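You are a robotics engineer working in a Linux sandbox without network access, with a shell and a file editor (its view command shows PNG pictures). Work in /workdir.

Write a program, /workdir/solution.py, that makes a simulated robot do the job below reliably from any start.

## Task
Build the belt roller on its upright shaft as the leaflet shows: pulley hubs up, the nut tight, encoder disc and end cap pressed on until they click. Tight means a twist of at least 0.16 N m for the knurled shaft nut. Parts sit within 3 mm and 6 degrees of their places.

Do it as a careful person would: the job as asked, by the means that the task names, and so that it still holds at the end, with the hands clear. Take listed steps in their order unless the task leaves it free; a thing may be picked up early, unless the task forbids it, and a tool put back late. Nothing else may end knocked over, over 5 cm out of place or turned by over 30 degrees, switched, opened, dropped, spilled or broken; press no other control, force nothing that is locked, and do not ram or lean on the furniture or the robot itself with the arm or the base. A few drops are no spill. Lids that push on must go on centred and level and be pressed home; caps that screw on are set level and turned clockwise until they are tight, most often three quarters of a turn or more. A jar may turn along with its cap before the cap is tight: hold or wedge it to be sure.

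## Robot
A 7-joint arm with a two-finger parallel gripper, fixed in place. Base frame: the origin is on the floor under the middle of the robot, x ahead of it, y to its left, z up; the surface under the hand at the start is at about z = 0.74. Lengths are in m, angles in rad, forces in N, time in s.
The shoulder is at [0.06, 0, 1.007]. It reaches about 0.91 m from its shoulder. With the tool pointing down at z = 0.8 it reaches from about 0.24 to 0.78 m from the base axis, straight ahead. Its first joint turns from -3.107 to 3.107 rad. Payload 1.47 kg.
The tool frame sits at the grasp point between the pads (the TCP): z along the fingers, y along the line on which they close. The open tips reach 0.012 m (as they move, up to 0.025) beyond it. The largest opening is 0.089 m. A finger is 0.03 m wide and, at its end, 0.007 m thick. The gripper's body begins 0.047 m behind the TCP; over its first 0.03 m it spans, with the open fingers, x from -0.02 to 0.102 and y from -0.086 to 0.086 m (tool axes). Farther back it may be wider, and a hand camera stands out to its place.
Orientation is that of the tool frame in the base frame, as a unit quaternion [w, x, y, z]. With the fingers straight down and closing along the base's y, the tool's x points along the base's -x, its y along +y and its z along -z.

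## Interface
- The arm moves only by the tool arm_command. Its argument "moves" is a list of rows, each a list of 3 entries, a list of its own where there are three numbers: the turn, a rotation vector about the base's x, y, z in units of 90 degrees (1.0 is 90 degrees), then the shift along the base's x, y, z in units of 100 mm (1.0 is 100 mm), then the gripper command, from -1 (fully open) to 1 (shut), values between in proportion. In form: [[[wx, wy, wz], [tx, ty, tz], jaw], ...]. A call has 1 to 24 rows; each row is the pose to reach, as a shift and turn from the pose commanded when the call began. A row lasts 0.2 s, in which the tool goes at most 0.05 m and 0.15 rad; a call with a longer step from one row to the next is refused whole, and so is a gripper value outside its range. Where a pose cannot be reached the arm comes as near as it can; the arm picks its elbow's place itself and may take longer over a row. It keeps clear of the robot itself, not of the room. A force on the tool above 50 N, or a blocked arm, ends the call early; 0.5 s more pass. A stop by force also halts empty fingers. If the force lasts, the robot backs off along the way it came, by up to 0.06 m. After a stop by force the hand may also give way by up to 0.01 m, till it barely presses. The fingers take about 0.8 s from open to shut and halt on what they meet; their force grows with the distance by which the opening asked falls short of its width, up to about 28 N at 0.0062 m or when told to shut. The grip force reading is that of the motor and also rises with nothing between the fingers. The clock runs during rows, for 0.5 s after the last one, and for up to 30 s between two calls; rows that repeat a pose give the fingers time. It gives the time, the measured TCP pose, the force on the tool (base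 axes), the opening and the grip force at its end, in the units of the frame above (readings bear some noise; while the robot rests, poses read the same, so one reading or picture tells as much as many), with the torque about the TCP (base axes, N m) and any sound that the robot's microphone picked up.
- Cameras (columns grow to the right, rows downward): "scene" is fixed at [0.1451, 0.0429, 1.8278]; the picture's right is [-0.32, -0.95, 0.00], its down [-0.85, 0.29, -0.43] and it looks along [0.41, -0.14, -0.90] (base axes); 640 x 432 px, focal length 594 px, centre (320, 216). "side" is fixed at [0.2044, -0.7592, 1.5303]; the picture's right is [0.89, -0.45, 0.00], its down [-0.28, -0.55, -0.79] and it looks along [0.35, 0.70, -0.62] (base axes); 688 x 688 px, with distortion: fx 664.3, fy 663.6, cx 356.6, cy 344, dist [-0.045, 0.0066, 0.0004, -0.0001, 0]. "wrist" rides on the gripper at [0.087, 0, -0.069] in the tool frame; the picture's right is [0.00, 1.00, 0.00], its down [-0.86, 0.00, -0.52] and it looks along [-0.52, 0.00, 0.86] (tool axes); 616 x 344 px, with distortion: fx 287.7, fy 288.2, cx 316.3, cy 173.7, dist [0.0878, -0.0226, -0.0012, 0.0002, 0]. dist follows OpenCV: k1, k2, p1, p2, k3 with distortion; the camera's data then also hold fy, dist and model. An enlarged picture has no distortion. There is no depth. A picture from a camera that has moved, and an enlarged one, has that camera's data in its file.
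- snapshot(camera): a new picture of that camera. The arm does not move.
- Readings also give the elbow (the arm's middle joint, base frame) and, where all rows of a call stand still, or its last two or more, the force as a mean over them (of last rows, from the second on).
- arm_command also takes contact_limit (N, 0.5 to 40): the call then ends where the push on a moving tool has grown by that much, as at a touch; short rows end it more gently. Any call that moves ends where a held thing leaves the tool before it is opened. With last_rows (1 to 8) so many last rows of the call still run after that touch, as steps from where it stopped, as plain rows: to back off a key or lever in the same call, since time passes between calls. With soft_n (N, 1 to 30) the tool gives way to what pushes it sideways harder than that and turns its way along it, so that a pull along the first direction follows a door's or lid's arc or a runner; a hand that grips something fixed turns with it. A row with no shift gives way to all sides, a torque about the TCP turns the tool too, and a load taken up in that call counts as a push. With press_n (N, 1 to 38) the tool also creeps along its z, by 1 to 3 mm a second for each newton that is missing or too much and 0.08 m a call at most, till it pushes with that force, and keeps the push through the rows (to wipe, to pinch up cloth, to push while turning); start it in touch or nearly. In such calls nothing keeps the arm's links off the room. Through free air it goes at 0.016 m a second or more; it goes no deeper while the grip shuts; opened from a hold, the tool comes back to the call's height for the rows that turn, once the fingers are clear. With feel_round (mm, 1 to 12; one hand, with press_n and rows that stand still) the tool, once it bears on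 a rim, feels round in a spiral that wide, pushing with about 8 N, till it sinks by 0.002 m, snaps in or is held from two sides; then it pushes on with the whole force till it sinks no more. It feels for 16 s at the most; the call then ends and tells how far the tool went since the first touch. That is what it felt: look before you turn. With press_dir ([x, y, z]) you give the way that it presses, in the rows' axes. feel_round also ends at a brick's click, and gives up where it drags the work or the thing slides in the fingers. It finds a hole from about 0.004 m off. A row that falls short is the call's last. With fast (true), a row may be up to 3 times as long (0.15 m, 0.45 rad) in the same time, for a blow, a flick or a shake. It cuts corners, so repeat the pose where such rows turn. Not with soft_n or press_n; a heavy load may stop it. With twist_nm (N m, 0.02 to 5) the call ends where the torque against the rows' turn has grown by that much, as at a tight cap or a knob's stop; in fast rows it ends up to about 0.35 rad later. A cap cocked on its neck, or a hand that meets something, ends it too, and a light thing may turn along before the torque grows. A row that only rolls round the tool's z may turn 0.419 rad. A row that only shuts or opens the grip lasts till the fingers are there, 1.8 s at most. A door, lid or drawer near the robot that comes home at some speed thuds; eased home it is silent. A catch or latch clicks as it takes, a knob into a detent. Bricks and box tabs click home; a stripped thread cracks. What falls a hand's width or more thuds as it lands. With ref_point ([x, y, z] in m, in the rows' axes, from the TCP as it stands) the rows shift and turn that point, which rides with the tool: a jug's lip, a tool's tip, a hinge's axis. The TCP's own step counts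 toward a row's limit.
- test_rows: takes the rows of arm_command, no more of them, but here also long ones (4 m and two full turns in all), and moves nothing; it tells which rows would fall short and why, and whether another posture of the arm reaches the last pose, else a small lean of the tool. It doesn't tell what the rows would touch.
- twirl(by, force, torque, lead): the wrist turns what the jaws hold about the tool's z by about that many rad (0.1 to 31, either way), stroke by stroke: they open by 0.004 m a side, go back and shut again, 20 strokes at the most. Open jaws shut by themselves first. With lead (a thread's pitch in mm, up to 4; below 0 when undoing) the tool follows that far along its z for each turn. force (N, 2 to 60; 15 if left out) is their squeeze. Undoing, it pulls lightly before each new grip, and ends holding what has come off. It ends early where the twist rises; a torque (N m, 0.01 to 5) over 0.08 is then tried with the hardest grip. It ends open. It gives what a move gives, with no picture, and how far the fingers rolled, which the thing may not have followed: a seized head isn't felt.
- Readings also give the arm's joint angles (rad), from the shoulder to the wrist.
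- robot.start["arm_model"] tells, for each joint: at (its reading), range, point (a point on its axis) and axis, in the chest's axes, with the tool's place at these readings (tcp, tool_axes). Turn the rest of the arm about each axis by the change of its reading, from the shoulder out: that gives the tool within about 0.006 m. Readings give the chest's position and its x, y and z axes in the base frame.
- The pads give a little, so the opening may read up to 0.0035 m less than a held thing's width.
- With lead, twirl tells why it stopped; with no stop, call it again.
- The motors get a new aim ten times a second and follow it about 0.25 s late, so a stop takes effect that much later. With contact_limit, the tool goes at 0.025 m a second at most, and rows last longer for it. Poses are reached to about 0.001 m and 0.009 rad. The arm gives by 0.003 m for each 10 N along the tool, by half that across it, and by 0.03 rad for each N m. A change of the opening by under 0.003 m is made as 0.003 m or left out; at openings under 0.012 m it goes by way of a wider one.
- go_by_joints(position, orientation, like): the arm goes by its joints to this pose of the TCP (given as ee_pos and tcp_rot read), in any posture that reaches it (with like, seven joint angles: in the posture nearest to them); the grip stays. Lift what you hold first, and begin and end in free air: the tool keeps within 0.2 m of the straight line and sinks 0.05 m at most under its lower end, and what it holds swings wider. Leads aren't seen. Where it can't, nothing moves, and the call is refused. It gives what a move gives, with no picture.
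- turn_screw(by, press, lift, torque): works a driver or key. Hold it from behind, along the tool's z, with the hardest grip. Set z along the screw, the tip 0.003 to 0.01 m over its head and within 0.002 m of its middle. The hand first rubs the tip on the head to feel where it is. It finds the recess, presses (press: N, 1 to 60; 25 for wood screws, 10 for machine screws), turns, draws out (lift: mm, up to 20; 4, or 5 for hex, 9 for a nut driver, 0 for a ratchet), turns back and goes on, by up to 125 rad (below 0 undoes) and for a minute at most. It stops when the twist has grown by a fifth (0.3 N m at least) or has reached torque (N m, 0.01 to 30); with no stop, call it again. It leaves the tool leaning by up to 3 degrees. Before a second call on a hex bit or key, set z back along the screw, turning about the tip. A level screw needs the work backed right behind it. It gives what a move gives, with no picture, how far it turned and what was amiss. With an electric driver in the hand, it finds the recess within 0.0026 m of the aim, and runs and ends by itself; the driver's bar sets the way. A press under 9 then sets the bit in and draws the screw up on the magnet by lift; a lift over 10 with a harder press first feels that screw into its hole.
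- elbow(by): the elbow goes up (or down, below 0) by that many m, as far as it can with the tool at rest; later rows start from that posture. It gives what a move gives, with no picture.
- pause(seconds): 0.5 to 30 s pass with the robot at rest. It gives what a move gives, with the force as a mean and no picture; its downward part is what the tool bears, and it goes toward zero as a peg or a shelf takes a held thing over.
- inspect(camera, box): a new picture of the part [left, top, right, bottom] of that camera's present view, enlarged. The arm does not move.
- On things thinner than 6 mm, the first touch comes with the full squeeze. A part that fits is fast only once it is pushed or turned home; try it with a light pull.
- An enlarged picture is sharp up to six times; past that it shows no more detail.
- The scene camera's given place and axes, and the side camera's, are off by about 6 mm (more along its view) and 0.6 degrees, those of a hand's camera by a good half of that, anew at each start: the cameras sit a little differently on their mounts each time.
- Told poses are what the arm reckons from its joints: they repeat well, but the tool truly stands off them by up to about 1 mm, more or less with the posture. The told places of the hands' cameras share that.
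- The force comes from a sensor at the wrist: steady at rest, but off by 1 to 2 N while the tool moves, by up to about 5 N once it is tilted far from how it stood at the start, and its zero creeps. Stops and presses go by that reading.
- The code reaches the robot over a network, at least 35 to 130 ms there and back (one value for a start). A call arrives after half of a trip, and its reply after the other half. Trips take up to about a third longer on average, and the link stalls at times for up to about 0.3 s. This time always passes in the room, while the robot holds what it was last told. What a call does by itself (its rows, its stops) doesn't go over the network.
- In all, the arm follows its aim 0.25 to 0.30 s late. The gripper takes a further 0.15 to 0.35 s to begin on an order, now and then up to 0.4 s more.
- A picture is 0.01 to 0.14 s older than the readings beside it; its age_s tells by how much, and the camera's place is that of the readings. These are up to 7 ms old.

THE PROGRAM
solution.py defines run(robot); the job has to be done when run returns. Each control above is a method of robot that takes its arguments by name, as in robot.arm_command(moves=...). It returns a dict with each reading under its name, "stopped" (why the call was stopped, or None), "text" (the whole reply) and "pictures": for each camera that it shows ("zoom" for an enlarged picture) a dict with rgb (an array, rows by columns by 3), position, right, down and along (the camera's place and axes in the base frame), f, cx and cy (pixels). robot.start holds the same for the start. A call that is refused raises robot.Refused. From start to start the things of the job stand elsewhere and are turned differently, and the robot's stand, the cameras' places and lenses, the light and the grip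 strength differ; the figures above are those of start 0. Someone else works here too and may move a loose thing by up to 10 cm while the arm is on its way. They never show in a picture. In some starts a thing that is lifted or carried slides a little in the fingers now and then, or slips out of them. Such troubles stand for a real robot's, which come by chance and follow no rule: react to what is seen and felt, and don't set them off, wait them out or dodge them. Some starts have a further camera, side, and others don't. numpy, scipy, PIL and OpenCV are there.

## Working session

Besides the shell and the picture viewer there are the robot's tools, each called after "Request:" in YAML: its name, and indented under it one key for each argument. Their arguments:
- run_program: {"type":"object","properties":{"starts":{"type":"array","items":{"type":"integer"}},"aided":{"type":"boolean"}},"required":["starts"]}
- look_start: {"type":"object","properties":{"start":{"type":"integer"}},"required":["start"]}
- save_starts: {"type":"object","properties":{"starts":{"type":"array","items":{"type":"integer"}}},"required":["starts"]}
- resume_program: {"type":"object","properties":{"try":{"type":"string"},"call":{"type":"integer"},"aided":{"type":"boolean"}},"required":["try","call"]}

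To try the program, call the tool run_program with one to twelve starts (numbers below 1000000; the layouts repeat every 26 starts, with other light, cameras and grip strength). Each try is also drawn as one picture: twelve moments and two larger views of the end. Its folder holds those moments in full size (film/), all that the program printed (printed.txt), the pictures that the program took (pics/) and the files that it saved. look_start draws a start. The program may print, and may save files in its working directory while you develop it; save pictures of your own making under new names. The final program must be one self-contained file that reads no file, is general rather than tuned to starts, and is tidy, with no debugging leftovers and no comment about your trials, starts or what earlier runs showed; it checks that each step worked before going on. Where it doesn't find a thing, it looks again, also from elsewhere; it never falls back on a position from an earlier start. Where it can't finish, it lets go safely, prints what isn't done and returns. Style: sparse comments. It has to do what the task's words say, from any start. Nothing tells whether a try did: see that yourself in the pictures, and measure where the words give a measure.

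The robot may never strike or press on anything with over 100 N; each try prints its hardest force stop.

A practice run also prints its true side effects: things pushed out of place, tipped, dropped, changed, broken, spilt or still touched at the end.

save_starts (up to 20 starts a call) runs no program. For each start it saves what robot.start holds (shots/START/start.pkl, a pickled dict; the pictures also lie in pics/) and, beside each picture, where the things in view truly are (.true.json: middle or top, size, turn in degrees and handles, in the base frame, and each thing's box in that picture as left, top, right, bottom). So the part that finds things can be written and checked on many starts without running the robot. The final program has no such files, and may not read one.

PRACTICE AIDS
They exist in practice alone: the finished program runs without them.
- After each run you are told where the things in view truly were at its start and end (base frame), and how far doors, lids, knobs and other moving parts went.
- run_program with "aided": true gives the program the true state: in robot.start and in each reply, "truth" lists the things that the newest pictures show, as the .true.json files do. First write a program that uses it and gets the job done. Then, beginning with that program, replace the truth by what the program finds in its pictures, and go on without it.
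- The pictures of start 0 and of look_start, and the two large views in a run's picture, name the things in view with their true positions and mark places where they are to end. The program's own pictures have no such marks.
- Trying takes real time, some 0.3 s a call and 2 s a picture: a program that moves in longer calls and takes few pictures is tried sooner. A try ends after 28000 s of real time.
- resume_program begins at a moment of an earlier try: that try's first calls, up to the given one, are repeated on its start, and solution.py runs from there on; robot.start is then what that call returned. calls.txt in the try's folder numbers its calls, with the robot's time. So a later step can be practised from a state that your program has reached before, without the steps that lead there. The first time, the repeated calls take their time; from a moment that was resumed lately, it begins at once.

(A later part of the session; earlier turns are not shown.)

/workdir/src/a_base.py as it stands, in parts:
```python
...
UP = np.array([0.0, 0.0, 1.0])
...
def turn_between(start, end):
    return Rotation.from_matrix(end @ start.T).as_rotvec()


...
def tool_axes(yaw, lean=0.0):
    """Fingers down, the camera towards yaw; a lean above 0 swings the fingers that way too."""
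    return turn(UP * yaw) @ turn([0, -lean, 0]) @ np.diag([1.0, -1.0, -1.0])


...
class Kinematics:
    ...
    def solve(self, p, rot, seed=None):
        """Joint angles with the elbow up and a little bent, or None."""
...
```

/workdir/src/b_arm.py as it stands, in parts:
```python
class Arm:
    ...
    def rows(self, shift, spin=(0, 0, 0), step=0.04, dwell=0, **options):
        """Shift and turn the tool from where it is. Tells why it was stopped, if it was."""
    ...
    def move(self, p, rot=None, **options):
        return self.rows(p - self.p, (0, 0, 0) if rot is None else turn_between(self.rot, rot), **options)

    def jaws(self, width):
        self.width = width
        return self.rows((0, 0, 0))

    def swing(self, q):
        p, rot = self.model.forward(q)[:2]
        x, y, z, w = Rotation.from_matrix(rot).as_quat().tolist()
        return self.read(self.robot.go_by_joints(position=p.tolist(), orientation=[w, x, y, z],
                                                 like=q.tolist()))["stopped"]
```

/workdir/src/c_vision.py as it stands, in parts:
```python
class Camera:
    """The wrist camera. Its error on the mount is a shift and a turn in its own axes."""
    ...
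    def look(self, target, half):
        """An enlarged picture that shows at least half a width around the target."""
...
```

Request:
resume_program:
  try: "017_start0"
  call: 268

```text
start 0: the program ran to its end; ended at 657 s after 53 calls; force stops 0; side effects: none; picture: runs/018_start0/film.png
truly, at the start (base frame, m): ball bearing middle [0.472, -0.226, 0.744], turned -63.0 degrees; short spacer middle [0.518, 0.016, 0.745], turned 128.0 degrees; belt pulley middle [0.59, 0.228, 0.748], turned 149.0 degrees; belt pulley middle [0.446, -0.007, 0.748], turned -28.0 degrees; belt pulley middle [0.714, 0.053, 0.756], turned 46.0 degrees; long spacer middle [0.628, -0.422, 0.751], turned 159.0 degrees; belt pulley middle [0.564, 0.159, 0.748], turned -158.0 degrees; belt pulley middle [0.534, -0.124, 0.748], turned 177.0 degrees; belt pulley middle [0.397, 0.097, 0.748], turned -39.0 degrees; short spacer middle [0.733, -0.019, 0.745], turned 19.0 degrees; ball bearing middle [0.426, -0.104, 0.744], turned -44.0 degrees; knurled shaft nut middle [0.723, -0.129, 0.746], turned 4.0 degrees; encoder disc middle [0.515, 0.075, 0.746], turned -103.0 degrees; shaft end cap middle [0.571, 0.051, 0.747], turned -111.0 degrees
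truly, at the end (base frame, m): ball bearing middle [0.635, -0.055, 0.923], turned -64.0 degrees; belt pulley middle [0.635, -0.055, 0.869], turned 145.0 degrees; belt pulley middle [0.635, -0.055, 0.816], turned -27.0 degrees; belt pulley middle [0.635, -0.055, 0.885], turned -18.0 degrees; long spacer middle [0.635, -0.055, 0.834], turned -161.0 degrees; belt pulley middle [0.635, -0.055, 0.853], turned -162.0 degrees; belt pulley middle [0.635, -0.055, 0.8], turned 152.0 degrees; belt pulley middle [0.635, -0.056, 0.901], turned -21.0 degrees; short spacer middle [0.635, -0.055, 0.914], turned -55.0 degrees; ball bearing middle [0.635, -0.055, 0.778], turned -41.0 degrees; knurled shaft nut middle [0.635, -0.055, 0.935], turned 72.0 degrees; encoder disc middle [0.635, -0.055, 0.951], turned -101.0 degrees; shaft end cap middle [0.635, -0.055, 0.964], turned -109.0 degrees; leaflet middle [0.879, -0.207, 0.873], turned -90.0 degrees; spacer board middle [0.645, -0.265, 0.747], turned -90.0 degrees; pulley board middle [0.719, 0.146, 0.747], turned -92.0 degrees
1.3  2.   6. ] open 0.0156 None []
push [ 0.6347 -0.0551  0.9732] F [-1.7  2.   7.5] open 0.0156 None []
push [ 0.6348 -0.0551  0.9732] F [-2.1  2.2  8.7] open 0.0156 None []
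push [ 0.6348 -0.0551  0.9732] F [-0.3  1.6  9.3] open 0.0156 None []
push [ 0.6348 -0.0551  0.9732] F [-3.6  2.1 11.3] open 0.0156 None []
push [ 0.6348 -0.0551  0.9732] F [-1.6  1.9 12.1] open 0.0156 None []
push [ 0.6348 -0.0551  0.9732] F [-5.2  2.4 14.1] open 0.0156 None []
push [ 0.6348 -0.0551  0.9732] F [-3.2  1.9 14.7] open 0.0156 None []
push [ 0.6348 -0.0551  0.9731] F [-3.7  1.8 16.3] open 0.0156 None []
push [ 0.6349 -0.0551  0.9731] F [-4.   2.  17.4] open 0.0156 None []
push [ 0.6349 -0.0551  0.9731] F [-5.   1.8 18.9] open 0.0156 None []
push [ 0.6349 -0.0551  0.9731] F [-5.6  2.3 20.3] open 0.0156 None []
push [ 0.6349 -0.0551  0.973 ] F [-6.4  2.2 21.5] open 0.0156 None []
relax [ 0.6347 -0.0552  0.9732] F [0.4 1.2 4.3] open 0.0156 None []
cap [0.5713 0.0515 0.768 ] F [-0.1 -0.6 -0.3] open 0.0156 None []
above [ 0.6353 -0.0551  0.9988] F [-0.3 -1.   0.1] open 0.0156 None []
touch [ 0.6353 -0.0548  0.9847] F [-0.1 -0.7  0.6] open 0.0156 stopped in row 2: the force on the tool changed by as much as was asked; the commanded pose now lies on the row's line, as far along as the tool got []
bottom 0.9567
push [ 0.6354 -0.0548  0.9846] F [-0.3 -0.7  1.7] open 0.0156 None []
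push [ 0.6354 -0.0548  0.9846] F [-0.9 -0.8  3.7] open 0.0156 None []
push [ 0.6353 -0.0548  0.9846] F [-1.4 -0.3  4.8] open 0.0156 None []
push [ 0.6353 -0.0548  0.9845] F [-2.  -0.2  6.2] open 0.0156 None []
push [ 0.6353 -0.0548  0.9845] F [-2.7 -0.4  7.6] open 0.0156 None []
push [ 0.6353 -0.0548  0.9845] F [-3.3 -0.5  9.1] open 0.0156 None []
push [ 0.6353 -0.0548  0.9845] F [-4.  -0.3 10.4] open 0.0156 None []
push [ 0.6353 -0.0548  0.9845] F [-4.2 -0.1 11.4] open 0.0156 None []
push [ 0.6354 -0.0548  0.9845] F [-5.2 -0.2 12.6] open 0.0156 None []
push [ 0.6354 -0.0548  0.9844] F [-5.8 -0.1 14.2] open 0.0156 None []
push [ 0.6354 -0.0548  0.9844] F [-6.6 -0.1 15.4] open 0.0156 None []
push [ 0.6354 -0.0548  0.9844] F [-7.1  0.1 16.8] open 0.0156 None []
push [ 0.6354 -0.0548  0.9844] F [-7.9  0.1 18. ] open 0.0156 None []
push [ 0.6354 -0.0548  0.9843] F [-8.4  0.2 19.5] open 0.0156 None []
push [ 0.6354 -0.0548  0.9842] F [-8.9  0.1 20.4] open 0.0156 None []
push [ 0.6353 -0.0548  0.9839] F [-8.7  0.1 20.3] open 0.0156 None []
relax [ 0.6351 -0.0547  0.9841] F [ 0.  -0.5  4.4] open 0.0156 None []
```

```bash
cd /workdir && cat > w/e12.py <<'EOF'


import pickle
def run(robot):
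    arm=Arm(robot); cam=Camera(arm)
    shaft=np.array([0.6347,-0.0552,0.9647])
    def say(tag):
        r=arm.reply
        print(tag,arm.p.round(4),'F',arm.force.round(1),np.round(r['moment'],2),'open',arm.opening,r['stopped'],[l for l in r['text'].split('\n') if 'heard' in l],r['t'])
    def go(p,rot):
        q=arm.model.solve(np.array(p),rot)
        if arm.swing(q): say('SWING')
        arm.move(np.array(p),rot)
    arm.width=0
    rot=tool_axes(0,0)
    for f in (10,20,25,30,34,38):
        arm.rows((0,0,0),dwell=8,press_n=f); say('press %d'%f)
    print(arm.reply['text'])
    arm.rows((0,0,0),dwell=8,press_n=1); say('relax')
    arm.jaws(0.028); say('open'); arm.move(np.r_[arm.p[:2],1.03],rot); cam.look(shaft,0.025)
    for name,c,tipz in (('cap',(0.571,0.051,0.74),0.003),):
        c=np.array(c); p=c+UP*(tipz+0.0254)
        arm.jaws(0.028); go(np.r_[p[:2],1.03],rot); arm.move(p+UP*0.02,rot); arm.move(p,rot,contact_limit=5); arm.jaws(0); say(name)
        held=c-arm.p
        arm.move(np.r_[p[:2],1.03],rot)
        above=shaft+UP*0.005-held
        go(above+UP*0.02,rot); arm.move(above,rot); say('above')
        arm.move(above-UP*0.04,rot,contact_limit=4); say('touch'); print('bottom',(arm.p+held)[2])
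        arm.jaws(0.028); arm.rows((0,0,0.025)); cam.look(shaft,0.025); arm.jaws(0.003); say('shut'); arm.rows((0,0,-0.03),contact_limit=3); say('touch')
        for f in (10,20,25,30,34,38):
            arm.rows((0,0,0),dwell=8,press_n=f); say('press %d'%f)
        cam.look(shaft,0.025)
        arm.move(np.r_[arm.p[:2],1.03],rot); say('up'); arm.jaws(0.028); cam.look(shaft,0.025)
EOF
cat src/a_base.py src/b_arm.py src/c_vision.py w/e12.py > solution.py
```

```text
(no output)
```

Request:
resume_program:
  try: "017_start0"
  call: 268

```text
start 0: the program ran to its end; ended at 663 s after 37 calls; force stops 0; side effects: none; picture: runs/019_start0/film.png
truly, at the start (base frame, m): ball bearing middle [0.472, -0.226, 0.744], turned -63.0 degrees; short spacer middle [0.518, 0.016, 0.745], turned 128.0 degrees; belt pulley middle [0.59, 0.228, 0.748], turned 149.0 degrees; belt pulley middle [0.446, -0.007, 0.748], turned -28.0 degrees; belt pulley middle [0.714, 0.053, 0.756], turned 46.0 degrees; long spacer middle [0.628, -0.422, 0.751], turned 159.0 degrees; belt pulley middle [0.564, 0.159, 0.748], turned -158.0 degrees; belt pulley middle [0.534, -0.124, 0.748], turned 177.0 degrees; belt pulley middle [0.397, 0.097, 0.748], turned -39.0 degrees; short spacer middle [0.733, -0.019, 0.745], turned 19.0 degrees; ball bearing middle [0.426, -0.104, 0.744], turned -44.0 degrees; knurled shaft nut middle [0.723, -0.129, 0.746], turned 4.0 degrees; encoder disc middle [0.515, 0.075, 0.746], turned -103.0 degrees; shaft end cap middle [0.571, 0.051, 0.747], turned -111.0 degrees
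truly, at the end (base frame, m): ball bearing middle [0.635, -0.055, 0.923], turned -64.0 degrees; belt pulley middle [0.635, -0.055, 0.869], turned 145.0 degrees; belt pulley middle [0.635, -0.055, 0.816], turned -27.0 degrees; belt pulley middle [0.635, -0.055, 0.885], turned -18.0 degrees; long spacer middle [0.635, -0.055, 0.834], turned -161.0 degrees; belt pulley middle [0.635, -0.055, 0.853], turned -162.0 degrees; belt pulley middle [0.635, -0.055, 0.8], turned 152.0 degrees; belt pulley middle [0.635, -0.056, 0.901], turned -21.0 degrees; short spacer middle [0.635, -0.055, 0.914], turned -55.0 degrees; ball bearing middle [0.635, -0.055, 0.778], turned -41.0 degrees; knurled shaft nut middle [0.635, -0.055, 0.935], turned 72.0 degrees; encoder disc middle [0.635, -0.055, 0.949], turned -100.0 degrees; shaft end cap middle [0.635, -0.055, 0.963], turned -109.0 degrees; spacer board middle [0.645, -0.265, 0.747], turned -90.0 degrees; leaflet middle [0.879, -0.207, 0.873], turned -90.0 degrees; pulley board middle [0.719, 0.146, 0.747], turned -92.0 degrees
55   0.9729] F [-11.    1.6  29. ] [0.16 0.25 0.02] open 0.0156 None [] 612.2
press 34 [ 0.6349 -0.055   0.9728] F [-13.1   1.8  33.3] [0.14 0.32 0.02] open 0.0156 None [] 614.6
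press 38 [ 0.6348 -0.055   0.9728] F [-15.3   2.1  37.4] [0.17 0.39 0.01] open 0.0156 None [] 617.1
t: 617.1
ee_pos: [0.6348, -0.055, 0.9728]
tcp_rot: [-0.001, 1.0, 0.001, 0.01]
wrist_force: [-15.5, 1.9, 37.5]
mean force: [-15.28, 2.07, 37.35]
moment: [0.17, 0.39, 0.01]
opening: 0.0156
grasp_force: 28.4
joint angles: [-0.086, 0.353, -0.014, 1.574, 0.01, 1.197, -0.103]
elbow: [0.21, -0.0139, 1.2641]
joints allow a turn about the tool's z of: [3.316, -3.142]
chest position: [-0.001, 0.0001, 1.0069]
chest axes: [[1.0, 0.0, 0.0012], [0.0, 1.0, -0.0001], [-0.0012, 0.0001, 1.0]]
relax [ 0.6347 -0.0552  0.9733] F [-1.2  1.1  7.6] [ 0.17 -0.08  0.01] open 0.0156 None [] 619.6
open [ 0.6343 -0.0561  0.9726] F [0.7 0.5 0.3] [ 0.17 -0.02  0.  ] open 0.0276 None [] 621.3
cap [0.5712 0.0506 0.7684] F [-0.5 -0.6 -0.2] [ 0.1  -0.08  0.01] open 0.0156 None [] 632.2
above [ 0.6346 -0.0555  0.9991] F [ 0.2 -0.4  0. ] [0.07 0.03 0.  ] open 0.0156 None [] 638.8
touch [ 0.6348 -0.0552  0.9853] F [-0.4 -0.7  0.6] [ 0.12 -0.02  0.  ] open 0.0156 stopped in row 2: the force on the tool changed by as much as was asked; the commanded pose now lies on the row's line, as far along as the tool got [] 640.4
bottom 0.9569
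shut [ 0.635  -0.0551  1.0106] F [-0.2 -0.8 -0.3] [ 0.12 -0.02  0.01] open 0.004 None [] 644.4
touch [ 0.6349 -0.0554  0.996 ] F [-0.2 -0.3  0.4] [ 0.07 -0.05  0.02] open 0.0 stopped in row 1: the force on the tool changed by as much as was asked; the commanded pose now lies on the row's line, as far along as the tool got [] 646.0
press 10 [ 0.6354 -0.0553  0.9956] F [-2.5 -0.5  8.8] [0.13 0.06 0.02] open 0.0 None [] 648.5
press 20 [ 0.6354 -0.0551  0.9956] F [-6.7 -0.2 18.4] [0.15 0.15 0.02] open 0.0 None [] 651.0
press 25 [ 0.6354 -0.0552  0.9953] F [-9.3  0.  24. ] [0.11 0.22 0.03] open 0.0 None ['heard: snap'] 653.4
press 30 [ 0.6354 -0.0553  0.9952] F [-11.2   0.2  29.3] [0.11 0.25 0.03] open 0.0 None [] 655.9
press 34 [ 0.6352 -0.0555  0.9943] F [-13.    0.3  33.2] [0.15 0.36 0.  ] open 0.0 None ['heard: snap'] 658.4
press 38 [ 0.6352 -0.0556  0.9943] F [-14.9   0.6  37.5] [0.15 0.4  0.  ] open 0.0 None [] 660.9
up [ 0.6345 -0.0553  1.001 ] F [-0.2 -0.5 -0.1] [ 0.09 -0.03  0.  ] open 0.004 stopped in row 1: the held thing left the tool; the commanded pose is now the measured one [] 662.0
```

```bash
cd /workdir && head -5 runs/019_start0/printed.txt | cut -c1-150; cat > w/e12.py <<'EOF'


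import pickle
def run(robot):
    arm=Arm(robot); cam=Camera(arm)
    shaft=np.array([0.6347,-0.0552,0.9647])
    def say(tag):
        r=arm.reply
        print(tag,arm.p.round(4),'F',arm.force.round(1),np.round(r['moment'],2),turn_between(rot,arm.rot).round(3),r['stopped'],[l for l in r['text'].split('\n') if 'heard' in l],r['t'])
    def go(p,rot):
        q=arm.model.solve(np.array(p),rot)
        if arm.swing(q): say('SWING')
        arm.move(np.array(p),rot)
    arm.width=0
    rot=tool_axes(0,0)
    for f in (10,20,25,30,34,38):
        arm.rows((0,0,0),dwell=8,press_n=f,soft_n=1); say('press %d'%f)
    arm.rows((0,0,0),dwell=8,press_n=1,soft_n=1); say('relax')
    arm.rows((0,0,0),dwell=8,press_n=1); say('relax')
    side=np.zeros(3)
    for k in range(16):
        arm.rows(np.r_[arm.force[:2]*0.0003,-0.002],dwell=2); say('push')
        if arm.force[2]>44: break
EOF
cat src/a_base.py src/b_arm.py src/c_vision.py w/e12.py > solution.py
```

```text
press 10 [ 0.6349 -0.0551  0.9732] F [-1.7  0.7  8.8] [0.07 0.08 0.01] open 0.0156 None [] 604.7
press 20 [ 0.6349 -0.0551  0.9731] F [-5.6  1.1 18.4] [0.13 0.13 0.02] open 0.0156 None [] 607.2
press 25 [ 0.6349 -0.055   0.9729] F [-8.8  1.4 24.5] [0.14 0.21 0.03] open 0.0156 None [] 609.7
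press 30 [ 0.6349 -0.055   0.9729] F [-11.    1.6  29. ] [0.16 0.25 0.02] open 0.0156 None [] 612.2
press 34 [ 0.6349 -0.055   0.9728] F [-13.1   1.8  33.3] [0.14 0.32 0.02] open 0.0156 None [] 614.6
```

Request:
resume_program:
  try: "017_start0"
  call: 268

```text
start 0: the program ran to its end; ended at 643 s after 25 calls; force stops 0; side effects: rl encoder is still touched; picture: runs/020_start0/film.png
truly, at the start (base frame, m): ball bearing middle [0.472, -0.226, 0.744], turned -63.0 degrees; short spacer middle [0.518, 0.016, 0.745], turned 128.0 degrees; belt pulley middle [0.59, 0.228, 0.748], turned 149.0 degrees; belt pulley middle [0.446, -0.007, 0.748], turned -28.0 degrees; belt pulley middle [0.714, 0.053, 0.756], turned 46.0 degrees; long spacer middle [0.628, -0.422, 0.751], turned 159.0 degrees; belt pulley middle [0.564, 0.159, 0.748], turned -158.0 degrees; belt pulley middle [0.534, -0.124, 0.748], turned 177.0 degrees; belt pulley middle [0.397, 0.097, 0.748], turned -39.0 degrees; short spacer middle [0.733, -0.019, 0.745], turned 19.0 degrees; ball bearing middle [0.426, -0.104, 0.744], turned -44.0 degrees; knurled shaft nut middle [0.723, -0.129, 0.746], turned 4.0 degrees; encoder disc middle [0.515, 0.075, 0.746], turned -103.0 degrees; shaft end cap middle [0.571, 0.051, 0.747], turned -111.0 degrees
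truly, at the end (base frame, m): ball bearing middle [0.635, -0.055, 0.923], turned -64.0 degrees; belt pulley middle [0.635, -0.055, 0.869], turned 145.0 degrees; belt pulley middle [0.635, -0.055, 0.816], turned -27.0 degrees; belt pulley middle [0.635, -0.055, 0.885], turned -18.0 degrees; long spacer middle [0.635, -0.055, 0.834], turned -161.0 degrees; belt pulley middle [0.635, -0.055, 0.853], turned -162.0 degrees; belt pulley middle [0.635, -0.055, 0.8], turned 152.0 degrees; belt pulley middle [0.635, -0.056, 0.901], turned -21.0 degrees; short spacer middle [0.635, -0.055, 0.914], turned -55.0 degrees; ball bearing middle [0.635, -0.055, 0.778], turned -41.0 degrees; knurled shaft nut middle [0.635, -0.055, 0.935], turned 72.0 degrees; encoder disc middle [0.635, -0.055, 0.949], turned -102.0 degrees; shaft end cap middle [0.571, 0.051, 0.747], turned -111.0 degrees; spacer board middle [0.645, -0.265, 0.747], turned -90.0 degrees; pulley board middle [0.719, 0.146, 0.747], turned -92.0 degrees; leaflet middle [0.879, -0.207, 0.873], turned -90.0 degrees
  8.4] [0.06 0.01 0.01] [ 0.002 -0.004  0.   ] None [] 604.7
press 20 [ 0.6347 -0.0551  0.973 ] F [-1.3 -0.3 18.1] [0.11 0.01 0.01] [ 0.002 -0.014  0.   ] None [] 607.2
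press 25 [ 0.6347 -0.055   0.9729] F [-1.  -0.2 24.2] [0.12 0.04 0.01] [ 0.002 -0.02  -0.002] None [] 609.7
press 30 [ 0.6346 -0.055   0.9728] F [-1.4 -0.5 29.1] [0.16 0.02 0.01] [ 0.002 -0.026 -0.002] None [] 612.2
press 34 [ 0.6346 -0.0549  0.9716] F [-0.8 -0.7 32.8] [0.1  0.01 0.02] [ 0.    -0.02   0.006] None ['heard: snap'] 614.6
press 38 [ 0.6345 -0.0549  0.9716] F [-0.8 -0.9 37.3] [0.1  0.04 0.04] [ 0.    -0.022  0.006] None [] 617.1
relax [ 0.6348 -0.055   0.9716] F [ 4.5 -0.9  8.5] [ 0.07 -0.05  0.01] [ 0.004 -0.008  0.006] None [] 619.6
relax [ 0.6348 -0.055   0.9716] F [-0.1 -0.2  1.2] [ 0.04 -0.07  0.04] [ 0.004 -0.008  0.006] None [] 622.1
push [ 0.6348 -0.055   0.9716] F [-1.6 -0.1  4.7] [0.07 0.   0.03] [ 0.004 -0.01   0.006] None [] 623.4
push [ 0.6347 -0.055   0.9716] F [-0.2 -0.6  6.8] [0.09 0.06 0.05] [ 0.004 -0.012  0.008] None [] 624.7
push [ 0.6347 -0.055   0.9715] F [-1.4 -0.4  9.6] [0.06 0.09 0.05] [ 0.004 -0.014  0.006] None [] 626.0
push [ 0.6347 -0.055   0.9715] F [-2.6 -0.4 12.2] [0.08 0.13 0.05] [ 0.004 -0.014  0.006] None [] 627.3
push [ 0.6346 -0.055   0.9715] F [-0.9  0.3 14.5] [0.09 0.14 0.06] [ 0.004 -0.018  0.008] None [] 628.5
push [ 0.6346 -0.055   0.9715] F [-2.3  0.5 17.2] [0.09 0.19 0.05] [ 0.002 -0.02   0.006] None [] 629.8
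push [ 0.6346 -0.055   0.9715] F [-1.   0.2 19.6] [0.07 0.21 0.05] [ 0.002 -0.02   0.006] None [] 631.1
push [ 0.6345 -0.0549  0.9715] F [-2.3  0.3 22.3] [0.05 0.23 0.04] [ 0.002 -0.022  0.008] None [] 632.4
push [ 0.6345 -0.0549  0.9715] F [-0.8 -0.  24.3] [0.06 0.24 0.05] [ 0.    -0.026  0.006] None [] 633.7
push [ 0.6344 -0.0549  0.9715] F [-2.2  0.2 27. ] [0.   0.22 0.06] [-0.002 -0.028  0.006] None [] 635.0
push [ 0.6343 -0.0549  0.9715] F [-3.4  0.3 29.5] [0.   0.29 0.06] [-0.002 -0.03   0.006] None [] 636.3
push [ 0.6343 -0.0549  0.9715] F [-2.2 -0.  31.4] [0.04 0.27 0.05] [-0.002 -0.034  0.006] None [] 637.6
push [ 0.6341 -0.0549  0.9715] F [-0.5  0.6 33.1] [0.02 0.31 0.  ] [-0.002 -0.036  0.006] None [] 638.9
push [ 0.6341 -0.0549  0.9715] F [-2.6 -0.  35.8] [0.03 0.31 0.01] [-0.002 -0.038  0.004] None [] 640.2
push [ 0.6339 -0.055   0.9716] F [-0.9  0.5 38. ] [ 0.02  0.34 -0.04] [-0.002 -0.04   0.004] None [] 641.5
push [ 0.6339 -0.055   0.9716] F [-2.1  0.7 40.6] [ 0.04  0.39 -0.04] [-0.002 -0.042  0.006] None [] 642.7
```

```bash
cd /workdir && cat > w/e13.py <<'EOF'


import pickle
def run(robot):
    arm=Arm(robot); log=[]
    for i,(x,lean) in enumerate(((0.43,15),(0.60,22),(0.72,31))):
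        for y in (0.39,0.13,-0.13,-0.39)[::1 if i%2==0 else -1]:
            p=np.array([x,y,1.04])
            rot=tool_axes(0,np.radians(lean))
            q=arm.model.solve(p,rot)
            if q is None: print('none',p); continue
            try: s=arm.swing(q)
            except robot.Refused as e: print(p,e); continue
            r=robot.inspect(camera='wrist',box=[107,0,525,233]); pic=r['pictures']['zoom']
            if s: print(s)
            log.append(pic)
    pickle.dump(log,open('log.pkl','wb'))
EOF
cat src/a_base.py src/b_arm.py w/e13.py > solution.py
```

```text
(no output)
```

Request:
run_program:
  starts: [52,54,57,60,61,63,66,68,71,73,75,77]

```text
start 52: the program ran to its end; ended at 27 s after 24 calls; force stops 0; side effects: none; picture: runs/021_start52/film.png
truly, at the start (base frame, m): ball bearing middle [0.472, -0.226, 0.744], turned -63.0 degrees; short spacer middle [0.518, 0.016, 0.745], turned 128.0 degrees; belt pulley middle [0.59, 0.228, 0.748], turned 149.0 degrees; belt pulley middle [0.446, -0.007, 0.748], turned -28.0 degrees; belt pulley middle [0.714, 0.053, 0.756], turned 46.0 degrees; long spacer middle [0.628, -0.422, 0.751], turned 159.0 degrees; belt pulley middle [0.564, 0.159, 0.748], turned -158.0 degrees; belt pulley middle [0.534, -0.124, 0.748], turned 177.0 degrees; belt pulley middle [0.397, 0.097, 0.748], turned -39.0 degrees; short spacer middle [0.733, -0.019, 0.745], turned 19.0 degrees; ball bearing middle [0.426, -0.104, 0.744], turned -44.0 degrees; knurled shaft nut middle [0.723, -0.129, 0.746], turned 4.0 degrees; encoder disc middle [0.515, 0.075, 0.746], turned -103.0 degrees; shaft end cap middle [0.571, 0.051, 0.747], turned -111.0 degrees
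truly, at the end (base frame, m): ball bearing middle [0.472, -0.226, 0.744], turned -63.0 degrees; short spacer middle [0.518, 0.016, 0.745], turned 128.0 degrees; belt pulley middle [0.59, 0.228, 0.748], turned 149.0 degrees; belt pulley middle [0.446, -0.007, 0.748], turned -28.0 degrees; belt pulley middle [0.714, 0.053, 0.756], turned 46.0 degrees; long spacer middle [0.628, -0.422, 0.751], turned 159.0 degrees; belt pulley middle [0.564, 0.159, 0.748], turned -158.0 degrees; belt pulley middle [0.534, -0.124, 0.748], turned 177.0 degrees; belt pulley middle [0.397, 0.097, 0.748], turned -39.0 degrees; short spacer middle [0.733, -0.019, 0.745], turned 19.0 degrees; ball bearing middle [0.426, -0.104, 0.744], turned -44.0 degrees; knurled shaft nut middle [0.723, -0.129, 0.746], turned 4.0 degrees; encoder disc middle [0.515, 0.075, 0.746], turned -103.0 degrees; shaft end cap middle [0.571, 0.051, 0.747], turned -111.0 degrees; leaflet middle [0.879, -0.207, 0.873], turned -90.0 degrees; spacer board middle [0.645, -0.265, 0.747], turned -90.0 degrees

start 54: the program ran to its end; ended at 25 s after 24 calls; force stops 0; side effects: none; picture: runs/021_start54/film.png
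truly, at the start (base frame, m): ball bearing middle [0.728, 0.065, 0.744], turned 12.0 degrees; short spacer middle [0.606, 0.021, 0.749], turned 178.0 degrees; belt pulley middle [0.406, 0.263, 0.748], turned -48.0 degrees; belt pulley middle [0.648, 0.162, 0.755], turned 37.0 degrees; belt pulley middle [0.508, 0.171, 0.748], turned 120.0 degrees; long spacer middle [0.453, 0.027, 0.751], turned 160.0 degrees; belt pulley middle [0.68, 0.218, 0.756], turned -98.0 degrees; belt pulley middle [0.533, 0.488, 0.748], turned 77.0 degrees; belt pulley middle [0.575, 0.218, 0.756], turned 98.0 degrees; short spacer middle [0.656, -0.184, 0.753], turned -16.0 degrees; ball bearing middle [0.61, -0.132, 0.752], turned 131.0 degrees; knurled shaft nut middle [0.457, -0.037, 0.746], turned 20.0 degrees; encoder disc middle [0.525, 0.016, 0.746], turned 58.0 degrees; shaft end cap middle [0.517, 0.228, 0.747], turned -126.0 degrees
truly, at the end (base frame, m): ball bearing middle [0.728, 0.065, 0.744], turned 12.0 degrees; short spacer middle [0.606, 0.021, 0.749], turned 178.0 degrees; belt pulley middle [0.406, 0.263, 0.748], turned -48.0 degrees; belt pulley middle [0.648, 0.162, 0.755], turned 37.0 degrees; belt pulley middle [0.508, 0.171, 0.748], turned 120.0 degrees; long spacer middle [0.453, 0.027, 0.751], turned 160.0 degrees; belt pulley middle [0.68, 0.218, 0.756], turned -98.0 degrees; belt pulley middle [0.533, 0.488, 0.748], turned 77.0 degrees; belt pulley middle [0.575, 0.218, 0.756], turned 98.0 degrees; short spacer middle [0.656, -0.184, 0.753], turned -16.0 degrees; ball bearing middle [0.61, -0.132, 0.752], turned 131.0 degrees; knurled shaft nut middle [0.457, -0.037, 0.746], turned 20.0 degrees; encoder disc middle [0.525, 0.016, 0.746], turned 58.0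 degrees; shaft end cap middle [0.517, 0.228, 0.747], turned -126.0 degrees; round belt carton middle [0.895, -0.415, 0.782], turned -92.0 degrees; leaflet middle [0.871, -0.074, 0.873], turned -87.0 degrees

start 57: the program ran to its end; ended at 24 s after 24 calls; force stops 0; side effects: none; picture: runs/021_start57/film.png
truly, at the start (base frame, m): ball bearing middle [0.502, 0.031, 0.744], turned -151.0 degrees; short spacer middle [0.511, 0.095, 0.745], turned 6.0 degrees; belt pulley middle [0.438, 0.214, 0.748], turned 65.0 degrees; belt pulley middle [0.582, 0.208, 0.748], turned -15.0 degrees; belt pulley middle [0.606, 0.287, 0.756], turned 59.0 degrees; long spacer middle [0.56, 0.089, 0.751], turned 166.0 degrees; belt pulley middle [0.559, 0.406, 0.755], turned -93.0 degrees; belt pulley middle [0.719, 0.163, 0.748], turned -59.0 degrees; belt pulley middle [0.712, 0.045, 0.748], turned 144.0 degrees; short spacer middle [0.568, -0.288, 0.745], turned 10.0 degrees; ball bearing middle [0.805, 0.178, 0.744], turned 97.0 degrees; knurled shaft nut middle [0.531, -0.187, 0.746], turned -86.0 degrees; encoder disc middle [0.51, 0.283, 0.746], turned 172.0 degrees; shaft end cap middle [0.474, -0.087, 0.747], turned 94.0 degrees
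truly, at the end (base frame, m): ball bearing middle [0.502, 0.031, 0.744], turned -151.0 degrees; short spacer middle [0.511, 0.095, 0.745], turned 6.0 degrees; belt pulley middle [0.438, 0.214, 0.748], turned 65.0 degrees; belt pulley middle [0.582, 0.208, 0.748], turned -15.0 degrees; belt pulley middle [0.606, 0.287, 0.756], turned 59.0 degrees; long spacer middle [0.56, 0.089, 0.751], turned 166.0 degrees; belt pulley middle [0.559, 0.406, 0.755], turned -93.0 degrees; belt pulley middle [0.719, 0.163, 0.748], turned -59.0 degrees; belt pulley middle [0.712, 0.045, 0.748], turned 144.0 degrees; short spacer middle [0.568, -0.288, 0.745], turned 10.0 degrees; ball bearing middle [0.805, 0.178, 0.744], turned 97.0 degrees; knurled shaft nut middle [0.531, -0.187, 0.746], turned -86.0 degrees; encoder disc middle [0.51, 0.283, 0.746], turned 172.0 degrees; shaft end cap middle [0.474, -0.087, 0.747], turned 94.0 degrees; round belt carton middle [0.895, -0.415, 0.782], turned -92.0 degrees; leaflet middle [0.855, -0.088, 0.873], turned -91.0 degrees

start 60: the program ran to its end; ended at 25 s after 24 calls; force stops 0; side effects: none; picture: runs/021_start60/film.png
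truly, at the start (base frame, m): ball bearing middle [0.476, 0.006, 0.744], turned -13.0 degrees; short spacer middle [0.523, -0.139, 0.745], turned -134.0 degrees; belt pulley middle [0.434, 0.061, 0.748], turned 27.0 degrees; belt pulley middle [0.464, 0.153, 0.748], turned -67.0 degrees; belt pulley middle [0.49, 0.213, 0.748], turned 18.0 degrees; long spacer middle [0.711, -0.088, 0.751], turned 54.0 degrees; belt pulley middle [0.604, 0.109, 0.756], turned 156.0 degrees; belt pulley middle [0.504, -0.061, 0.748], turned -146.0 degrees; belt pulley middle [0.753, 0.067, 0.748], turned 114.0 degrees; short spacer middle [0.534, -0.259, 0.745], turned -63.0 degrees; ball bearing middle [0.728, -0.29, 0.752], turned -25.0 degrees; knurled shaft nut middle [0.589, -0.056, 0.753], turned -19.0 degrees; encoder disc middle [0.499, -0.197, 0.746], turned -76.0 degrees; shaft end cap middle [0.469, -0.117, 0.747], turned -2.0 degrees
truly, at the end (base frame, m): ball bearing middle [0.476, 0.006, 0.744], turned -13.0 degrees; short spacer middle [0.523, -0.139, 0.745], turned -134.0 degrees; belt pulley middle [0.434, 0.061, 0.748], turned 27.0 degrees; belt pulley middle [0.464, 0.153, 0.748], turned -67.0 degrees; belt pulley middle [0.49, 0.213, 0.748], turned 18.0 degrees; long spacer middle [0.711, -0.088, 0.751], turned 54.0 degrees; belt pulley middle [0.604, 0.109, 0.756], turned 156.0 degrees; belt pulley middle [0.504, -0.061, 0.748], turned -146.0 degrees; belt pulley middle [0.753, 0.067, 0.748], turned 114.0 degrees; short spacer middle [0.534, -0.259, 0.745], turned -63.0 degrees; ball bearing middle [0.728, -0.29, 0.752], turned -25.0 degrees; knurled shaft nut middle [0.589, -0.056, 0.753], turned -19.0 degrees; encoder disc middle [0.499, -0.197,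 0.746], turned -76.0 degrees; shaft end cap middle [0.469, -0.117, 0.747], turned -2.0 degrees; leaflet middle [0.873, -0.223, 0.873], turned -92.0 degrees; spacer board middle [0.66, -0.251, 0.747], turned -97.0 degrees

start 61: the program ran to its end; ended at 25 s after 24 calls; force stops 0; side effects: none; picture: runs/021_start61/film.png
truly, at the start (base frame, m): ball bearing middle [0.605, -0.183, 0.744], turned 49.0 degrees; short spacer middle [0.578, -0.038, 0.745], turned -24.0 degrees; belt pulley middle [0.844, 0.058, 0.748], turned 151.0 degrees; belt pulley middle [0.437, 0.091, 0.748], turned 35.0 degrees; belt pulley middle [0.576, -0.088, 0.748], turned 4.0 degrees; long spacer middle [0.523, -0.176, 0.751], turned -78.0 degrees; belt pulley middle [0.61, 0.134, 0.753], turned -74.0 degrees; belt pulley middle [0.503, -0.102, 0.748], turned -38.0 degrees; belt pulley middle [0.805, 0.172, 0.748], turned 75.0 degrees; short spacer middle [0.652, -0.335, 0.753], turned -21.0 degrees; ball bearing middle [0.493, -0.237, 0.744], turned 144.0 degrees; knurled shaft nut middle [0.768, -0.133, 0.746], turned -120.0 degrees; encoder disc middle [0.779, 0.009, 0.746], turned -154.0 degrees; shaft end cap middle [0.551, 0.117, 0.747], turned 171.0 degrees
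truly, at the end (base frame, m): ball bearing middle [0.605, -0.183, 0.744], turned 49.0 degrees; short spacer middle [0.578, -0.038, 0.745], turned -24.0 degrees; belt pulley middle [0.844, 0.058, 0.748], turned 151.0 degrees; belt pulley middle [0.437, 0.091, 0.748], turned 35.0 degrees; belt pulley middle [0.576, -0.088, 0.748], turned 4.0 degrees; long spacer middle [0.523, -0.176, 0.751], turned -78.0 degrees; belt pulley middle [0.61, 0.134, 0.753], turned -74.0 degrees; belt pulley middle [0.503, -0.102, 0.748], turned -38.0 degrees; belt pulley middle [0.805, 0.172, 0.748], turned 75.0 degrees; short spacer middle [0.652, -0.335, 0.753], turned -21.0 degrees; ball bearing middle [0.493, -0.237, 0.744], turned 144.0 degrees; knurled shaft nut middle [0.768, -0.133, 0.746], turned -120.0 degrees; encoder disc middle [0.779, 0.009, 0.746], turned -154.0 degrees; shaft end cap middle [0.551, 0.117, 0.747], turned 171.0 degrees; spacer board middle [0.716, -0.293, 0.747], turned -90.0 degrees; leaflet middle [0.914, -0.245, 0.873], turned -90.0 degrees

start 63: the program ran to its end; ended at 27 s after 24 calls; force stops 0; side effects: none; picture: runs/021_start63/film.png
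truly, at the start (base frame, m): ball bearing middle [0.578, -0.18, 0.752], turned 27.0 degrees; short spacer middle [0.702, -0.084, 0.753], turned 162.0 degrees; belt pulley middle [0.408, 0.105, 0.748], turned 78.0 degrees; belt pulley middle [0.546, 0.023, 0.748], turned -159.0 degrees; belt pulley middle [0.801, 0.306, 0.748], turned -34.0 degrees; long spacer middle [0.55, -0.231, 0.751], turned -97.0 degrees; belt pulley middle [0.46, 0.239, 0.748], turned 5.0 degrees; belt pulley middle [0.853, 0.153, 0.748], turned 17.0 degrees; belt pulley middle [0.686, 0.049, 0.754], turned 77.0 degrees; short spacer middle [0.728, -0.023, 0.745], turned -131.0 degrees; ball bearing middle [0.716, 0.106, 0.744], turned 130.0 degrees; knurled shaft nut middle [0.504, -0.215, 0.746], turned 131.0 degrees; encoder disc middle [0.493, 0.419, 0.746], turned 22.0 degrees; shaft end cap middle [0.537, 0.131, 0.747], turned -15.0 degrees
truly, at the end (base frame, m): ball bearing middle [0.578, -0.18, 0.752], turned 27.0 degrees; short spacer middle [0.702, -0.084, 0.753], turned 162.0 degrees; belt pulley middle [0.408, 0.105, 0.748], turned 78.0 degrees; belt pulley middle [0.546, 0.023, 0.748], turned -159.0 degrees; belt pulley middle [0.801, 0.306, 0.748], turned -34.0 degrees; long spacer middle [0.55, -0.231, 0.751], turned -97.0 degrees; belt pulley middle [0.46, 0.239, 0.748], turned 5.0 degrees; belt pulley middle [0.853, 0.153, 0.748], turned 17.0 degrees; belt pulley middle [0.686, 0.049, 0.754], turned 77.0 degrees; short spacer middle [0.728, -0.023, 0.745], turned -131.0 degrees; ball bearing middle [0.716, 0.106, 0.744], turned 130.0 degrees; knurled shaft nut middle [0.504, -0.215, 0.746], turned 131.0 degrees; encoder disc middle [0.493, 0.419, 0.746], turned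 22.0 degrees; shaft end cap middle [0.537, 0.131, 0.747], turned -15.0 degrees; round belt carton middle [0.895, -0.465, 0.782], turned -92.0 degrees; leaflet middle [0.866, -0.138, 0.873], turned -93.0 degrees

start 66: the program ran to its end; ended at 27 s after 24 calls; force stops 0; side effects: none; picture: runs/021_start66/film.png
truly, at the start (base frame, m): ball bearing middle [0.465, 0.028, 0.744], turned -175.0 degrees; short spacer middle [0.588, -0.257, 0.753], turned 142.0 degrees; belt pulley middle [0.529, -0.134, 0.748], turned 112.0 degrees; belt pulley middle [0.572, 0.063, 0.754], turned 90.0 degrees; belt pulley middle [0.86, 0.066, 0.748], turned -60.0 degrees; long spacer middle [0.571, -0.301, 0.759], turned 27.0 degrees; belt pulley middle [0.582, 0.001, 0.748], turned 126.0 degrees; belt pulley middle [0.57, 0.338, 0.748], turned 95.0 degrees; belt pulley middle [0.589, 0.133, 0.756], turned -109.0 degrees; short spacer middle [0.477, -0.217, 0.745], turned 114.0 degrees; ball bearing middle [0.704, -0.38, 0.752], turned 36.0 degrees; knurled shaft nut middle [0.605, -0.129, 0.746], turned 135.0 degrees; encoder disc middle [0.767, 0.108, 0.746], turned -91.0 degrees; shaft end cap middle [0.689, -0.149, 0.747], turned -47.0 degrees
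truly, at the end (base frame, m): ball bearing middle [0.465, 0.028, 0.744], turned -175.0 degrees; short spacer middle [0.588, -0.257, 0.753], turned 142.0 degrees; belt pulley middle [0.529, -0.134, 0.748], turned 112.0 degrees; belt pulley middle [0.572, 0.063, 0.754], turned 90.0 degrees; belt pulley middle [0.86, 0.066, 0.748], turned -60.0 degrees; long spacer middle [0.571, -0.301, 0.759], turned 27.0 degrees; belt pulley middle [0.582, 0.001, 0.748], turned 126.0 degrees; belt pulley middle [0.57, 0.338, 0.748], turned 95.0 degrees; belt pulley middle [0.589, 0.133, 0.756], turned -109.0 degrees; short spacer middle [0.477, -0.217, 0.745], turned 114.0 degrees; ball bearing middle [0.704, -0.38, 0.752], turned 36.0 degrees; knurled shaft nut middle [0.605, -0.129, 0.746], turned 135.0 degrees; encoder disc middle [0.767, 0.108, 0.746], turned -91.0 degrees; shaft end cap middle [0.689, -0.149, 0.747], turned -47.0 degrees; spacer board middle [0.645, -0.305, 0.747], turned -95.0 degrees; leaflet middle [0.922, -0.237, 0.873], turned -89.0 degrees

start 68: the program ran to its end; ended at 26 s after 24 calls; force stops 0; side effects: none; picture: runs/021_start68/film.png
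truly, at the start (base frame, m): ball bearing middle [0.689, 0.035, 0.749], turned 54.0 degrees; short spacer middle [0.583, -0.097, 0.745], turned 60.0 degrees; belt pulley middle [0.422, 0.166, 0.748], turned -107.0 degrees; belt pulley middle [0.623, -0.052, 0.758], turned -90.0 degrees; belt pulley middle [0.484, 0.258, 0.748], turned 104.0 degrees; long spacer middle [0.68, -0.266, 0.759], turned 73.0 degrees; belt pulley middle [0.571, 0.061, 0.748], turned -80.0 degrees; belt pulley middle [0.512, 0.025, 0.748], turned 95.0 degrees; belt pulley middle [0.797, 0.233, 0.748], turned -151.0 degrees; short spacer middle [0.467, -0.086, 0.745], turned -119.0 degrees; ball bearing middle [0.654, -0.117, 0.744], turned -106.0 degrees; knurled shaft nut middle [0.454, -0.288, 0.746], turned 54.0 degrees; encoder disc middle [0.522, -0.115, 0.746], turned -94.0 degrees; shaft end cap middle [0.504, 0.193, 0.747], turned -124.0 degrees
truly, at the end (base frame, m): ball bearing middle [0.689, 0.035, 0.749], turned 54.0 degrees; short spacer middle [0.583, -0.097, 0.745], turned 60.0 degrees; belt pulley middle [0.422, 0.166, 0.748], turned -107.0 degrees; belt pulley middle [0.623, -0.052, 0.758], turned -90.0 degrees; belt pulley middle [0.484, 0.258, 0.748], turned 104.0 degrees; long spacer middle [0.68, -0.266, 0.759], turned 73.0 degrees; belt pulley middle [0.571, 0.061, 0.748], turned -80.0 degrees; belt pulley middle [0.512, 0.025, 0.748], turned 95.0 degrees; belt pulley middle [0.797, 0.233, 0.748], turned -151.0 degrees; short spacer middle [0.467, -0.086, 0.745], turned -119.0 degrees; ball bearing middle [0.654, -0.117, 0.744], turned -106.0 degrees; knurled shaft nut middle [0.454, -0.288, 0.746], turned 54.0 degrees; encoder disc middle [0.522, -0.115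, 0.746], turned -94.0 degrees; shaft end cap middle [0.504, 0.193, 0.747], turned -124.0 degrees; spacer board middle [0.657, -0.253, 0.747], turned -92.0 degrees; leaflet middle [0.859, -0.175, 0.873], turned -90.0 degrees

start 71: the program ran to its end; ended at 27 s after 24 calls; force stops 0; side effects: none; picture: runs/021_start71/film.png
truly, at the start (base frame, m): ball bearing middle [0.593, -0.292, 0.744], turned -174.0 degrees; short spacer middle [0.671, 0.163, 0.75], turned 83.0 degrees; belt pulley middle [0.46, 0.399, 0.748], turned 24.0 degrees; belt pulley middle [0.682, 0.311, 0.756], turned 22.0 degrees; belt pulley middle [0.836, 0.36, 0.748], turned 86.0 degrees; long spacer middle [0.504, -0.113, 0.751], turned -54.0 degrees; belt pulley middle [0.616, 0.027, 0.755], turned -91.0 degrees; belt pulley middle [0.526, 0.061, 0.748], turned 43.0 degrees; belt pulley middle [0.773, 0.366, 0.748], turned 128.0 degrees; short spacer middle [0.544, 0.132, 0.745], turned -89.0 degrees; ball bearing middle [0.454, 0.149, 0.744], turned -114.0 degrees; knurled shaft nut middle [0.557, -0.104, 0.748], turned -137.0 degrees; encoder disc middle [0.513, 0.298, 0.746], turned -46.0 degrees; shaft end cap middle [0.499, 0.206, 0.747], turned -23.0 degrees
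truly, at the end (base frame, m): ball bearing middle [0.593, -0.292, 0.744], turned -174.0 degrees; short spacer middle [0.671, 0.163, 0.75], turned 83.0 degrees; belt pulley middle [0.46, 0.399, 0.748], turned 24.0 degrees; belt pulley middle [0.682, 0.311, 0.756], turned 22.0 degrees; belt pulley middle [0.836, 0.36, 0.748], turned 86.0 degrees; long spacer middle [0.504, -0.113, 0.751], turned -54.0 degrees; belt pulley middle [0.616, 0.027, 0.755], turned -91.0 degrees; belt pulley middle [0.526, 0.061, 0.748], turned 43.0 degrees; belt pulley middle [0.773, 0.366, 0.748], turned 128.0 degrees; short spacer middle [0.544, 0.132, 0.745], turned -89.0 degrees; ball bearing middle [0.454, 0.149, 0.744], turned -114.0 degrees; knurled shaft nut middle [0.557, -0.104, 0.748], turned -137.0 degrees; encoder disc middle [0.513, 0.298, 0.746], turned -46.0 degrees; shaft end cap middle [0.499, 0.206, 0.747], turned -23.0 degrees; round belt carton middle [0.895, -0.415, 0.782], turned -92.0 degrees; spacer board middle [0.645, -0.115, 0.747], turned -90.0 degrees

start 73: the program ran to its end; ended at 26 s after 24 calls; force stops 0; side effects: none; picture: runs/021_start73/film.png
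truly, at the start (base frame, m): ball bearing middle [0.62, -0.37, 0.744], turned 122.0 degrees; short spacer middle [0.734, -0.053, 0.745], turned 157.0 degrees; belt pulley middle [0.528, 0.317, 0.748], turned -121.0 degrees; belt pulley middle [0.646, 0.383, 0.748], turned -41.0 degrees; belt pulley middle [0.767, 0.378, 0.748], turned -94.0 degrees; long spacer middle [0.665, -0.011, 0.761], turned -178.0 degrees; belt pulley middle [0.522, 0.082, 0.748], turned 47.0 degrees; belt pulley middle [0.818, 0.217, 0.748], turned 40.0 degrees; belt pulley middle [0.684, 0.173, 0.756], turned 79.0 degrees; short spacer middle [0.44, -0.015, 0.745], turned 13.0 degrees; ball bearing middle [0.48, -0.253, 0.744], turned 84.0 degrees; knurled shaft nut middle [0.734, 0.023, 0.746], turned -86.0 degrees; encoder disc middle [0.865, 0.291, 0.746], turned -4.0 degrees; shaft end cap middle [0.51, 0.021, 0.747], turned 39.0 degrees
truly, at the end (base frame, m): ball bearing middle [0.62, -0.37, 0.744], turned 122.0 degrees; short spacer middle [0.734, -0.053, 0.745], turned 157.0 degrees; belt pulley middle [0.528, 0.317, 0.748], turned -121.0 degrees; belt pulley middle [0.646, 0.383, 0.748], turned -41.0 degrees; belt pulley middle [0.767, 0.378, 0.748], turned -94.0 degrees; long spacer middle [0.665, -0.011, 0.761], turned -178.0 degrees; belt pulley middle [0.522, 0.082, 0.748], turned 47.0 degrees; belt pulley middle [0.818, 0.217, 0.748], turned 40.0 degrees; belt pulley middle [0.684, 0.173, 0.756], turned 79.0 degrees; short spacer middle [0.44, -0.015, 0.745], turned 13.0 degrees; ball bearing middle [0.48, -0.253, 0.744], turned 84.0 degrees; knurled shaft nut middle [0.734, 0.023, 0.746], turned -86.0 degrees; encoder disc middle [0.865, 0.291, 0.746], turned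 -4.0 degrees; shaft end cap middle [0.51, 0.021, 0.747], turned 39.0 degrees; leaflet middle [0.865, -0.184, 0.873], turned -91.0 degrees; round belt carton middle [0.895, -0.515, 0.782], turned -92.0 degrees

start 75: the program ran to its end; ended at 27 s after 24 calls; force stops 0; side effects: none; picture: runs/021_start75/film.png
truly, at the start (base frame, m): ball bearing middle [0.441, -0.271, 0.744], turned 69.0 degrees; short spacer middle [0.569, -0.383, 0.749], turned 176.0 degrees; belt pulley middle [0.545, 0.188, 0.748], turned 97.0 degrees; belt pulley middle [0.546, -0.099, 0.748], turned -65.0 degrees; belt pulley middle [0.462, 0.256, 0.748], turned 179.0 degrees; long spacer middle [0.551, -0.036, 0.751], turned 157.0 degrees; belt pulley middle [0.495, 0.105, 0.748], turned 99.0 degrees; belt pulley middle [0.555, 0.025, 0.748], turned 174.0 degrees; belt pulley middle [0.714, 0.007, 0.748], turned 52.0 degrees; short spacer middle [0.733, -0.36, 0.745], turned -74.0 degrees; ball bearing middle [0.401, -0.14, 0.744], turned 157.0 degrees; knurled shaft nut middle [0.698, -0.421, 0.746], turned -51.0 degrees; encoder disc middle [0.491, -0.037, 0.746], turned 97.0 degrees; shaft end cap middle [0.477, -0.221, 0.747], turned 32.0 degrees
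truly, at the end (base frame, m): ball bearing middle [0.441, -0.271, 0.744], turned 69.0 degrees; short spacer middle [0.569, -0.383, 0.749], turned 176.0 degrees; belt pulley middle [0.545, 0.188, 0.748], turned 97.0 degrees; belt pulley middle [0.546, -0.099, 0.748], turned -65.0 degrees; belt pulley middle [0.462, 0.256, 0.748], turned 179.0 degrees; long spacer middle [0.551, -0.036, 0.751], turned 157.0 degrees; belt pulley middle [0.495, 0.105, 0.748], turned 99.0 degrees; belt pulley middle [0.555, 0.025, 0.748], turned 174.0 degrees; belt pulley middle [0.714, 0.007, 0.748], turned 52.0 degrees; short spacer middle [0.733, -0.36, 0.745], turned -74.0 degrees; ball bearing middle [0.401, -0.14, 0.744], turned 157.0 degrees; knurled shaft nut middle [0.698, -0.421, 0.746], turned -51.0 degrees; encoder disc middle [0.491, -0.037, 0.746], turned 97.0 degrees; shaft end cap middle [0.477, -0.221, 0.747], turned 32.0 degrees; leaflet middle [0.861, -0.246, 0.873], turned -90.0 degrees; spacer board middle [0.634, -0.28, 0.747], turned -92.0 degrees

start 77: the program ran to its end; ended at 25 s after 24 calls; force stops 0; side effects: none; picture: runs/021_start77/film.png
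truly, at the start (base frame, m): ball bearing middle [0.474, 0.035, 0.744], turned -13.0 degrees; short spacer middle [0.683, -0.071, 0.75], turned 142.0 degrees; belt pulley middle [0.561, -0.041, 0.748], turned 76.0 degrees; belt pulley middle [0.78, -0.021, 0.748], turned -80.0 degrees; belt pulley middle [0.416, -0.148, 0.748], turned -97.0 degrees; long spacer middle [0.493, -0.125, 0.751], turned -5.0 degrees; belt pulley middle [0.689, 0.258, 0.748], turned 3.0 degrees; belt pulley middle [0.505, 0.197, 0.748], turned 143.0 degrees; belt pulley middle [0.618, 0.015, 0.756], turned -9.0 degrees; short spacer middle [0.608, -0.399, 0.753], turned 138.0 degrees; ball bearing middle [0.732, -0.204, 0.744], turned 164.0 degrees; knurled shaft nut middle [0.595, -0.212, 0.746], turned -102.0 degrees; encoder disc middle [0.723, -0.129, 0.746], turned 50.0 degrees; shaft end cap middle [0.479, -0.226, 0.747], turned -2.0 degrees
truly, at the end (base frame, m): ball bearing middle [0.474, 0.035, 0.744], turned -13.0 degrees; short spacer middle [0.683, -0.071, 0.75], turned 142.0 degrees; belt pulley middle [0.561, -0.041, 0.748], turned 76.0 degrees; belt pulley middle [0.78, -0.021, 0.748], turned -80.0 degrees; belt pulley middle [0.416, -0.148, 0.748], turned -97.0 degrees; long spacer middle [0.493, -0.125, 0.751], turned -5.0 degrees; belt pulley middle [0.689, 0.258, 0.748], turned 3.0 degrees; belt pulley middle [0.505, 0.197, 0.748], turned 143.0 degrees; belt pulley middle [0.618, 0.015, 0.756], turned -9.0 degrees; short spacer middle [0.608, -0.399, 0.753], turned 138.0 degrees; ball bearing middle [0.732, -0.204, 0.744], turned 164.0 degrees; knurled shaft nut middle [0.595, -0.212, 0.746], turned -102.0 degrees; encoder disc middle [0.723, -0.129, 0.746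], turned 50.0 degrees; shaft end cap middle [0.479, -0.226, 0.747], turned -2.0 degrees; leaflet middle [0.881, -0.306, 0.873], turned -89.0 degrees; spacer board middle [0.655, -0.361, 0.747], turned -94.0 degrees
```

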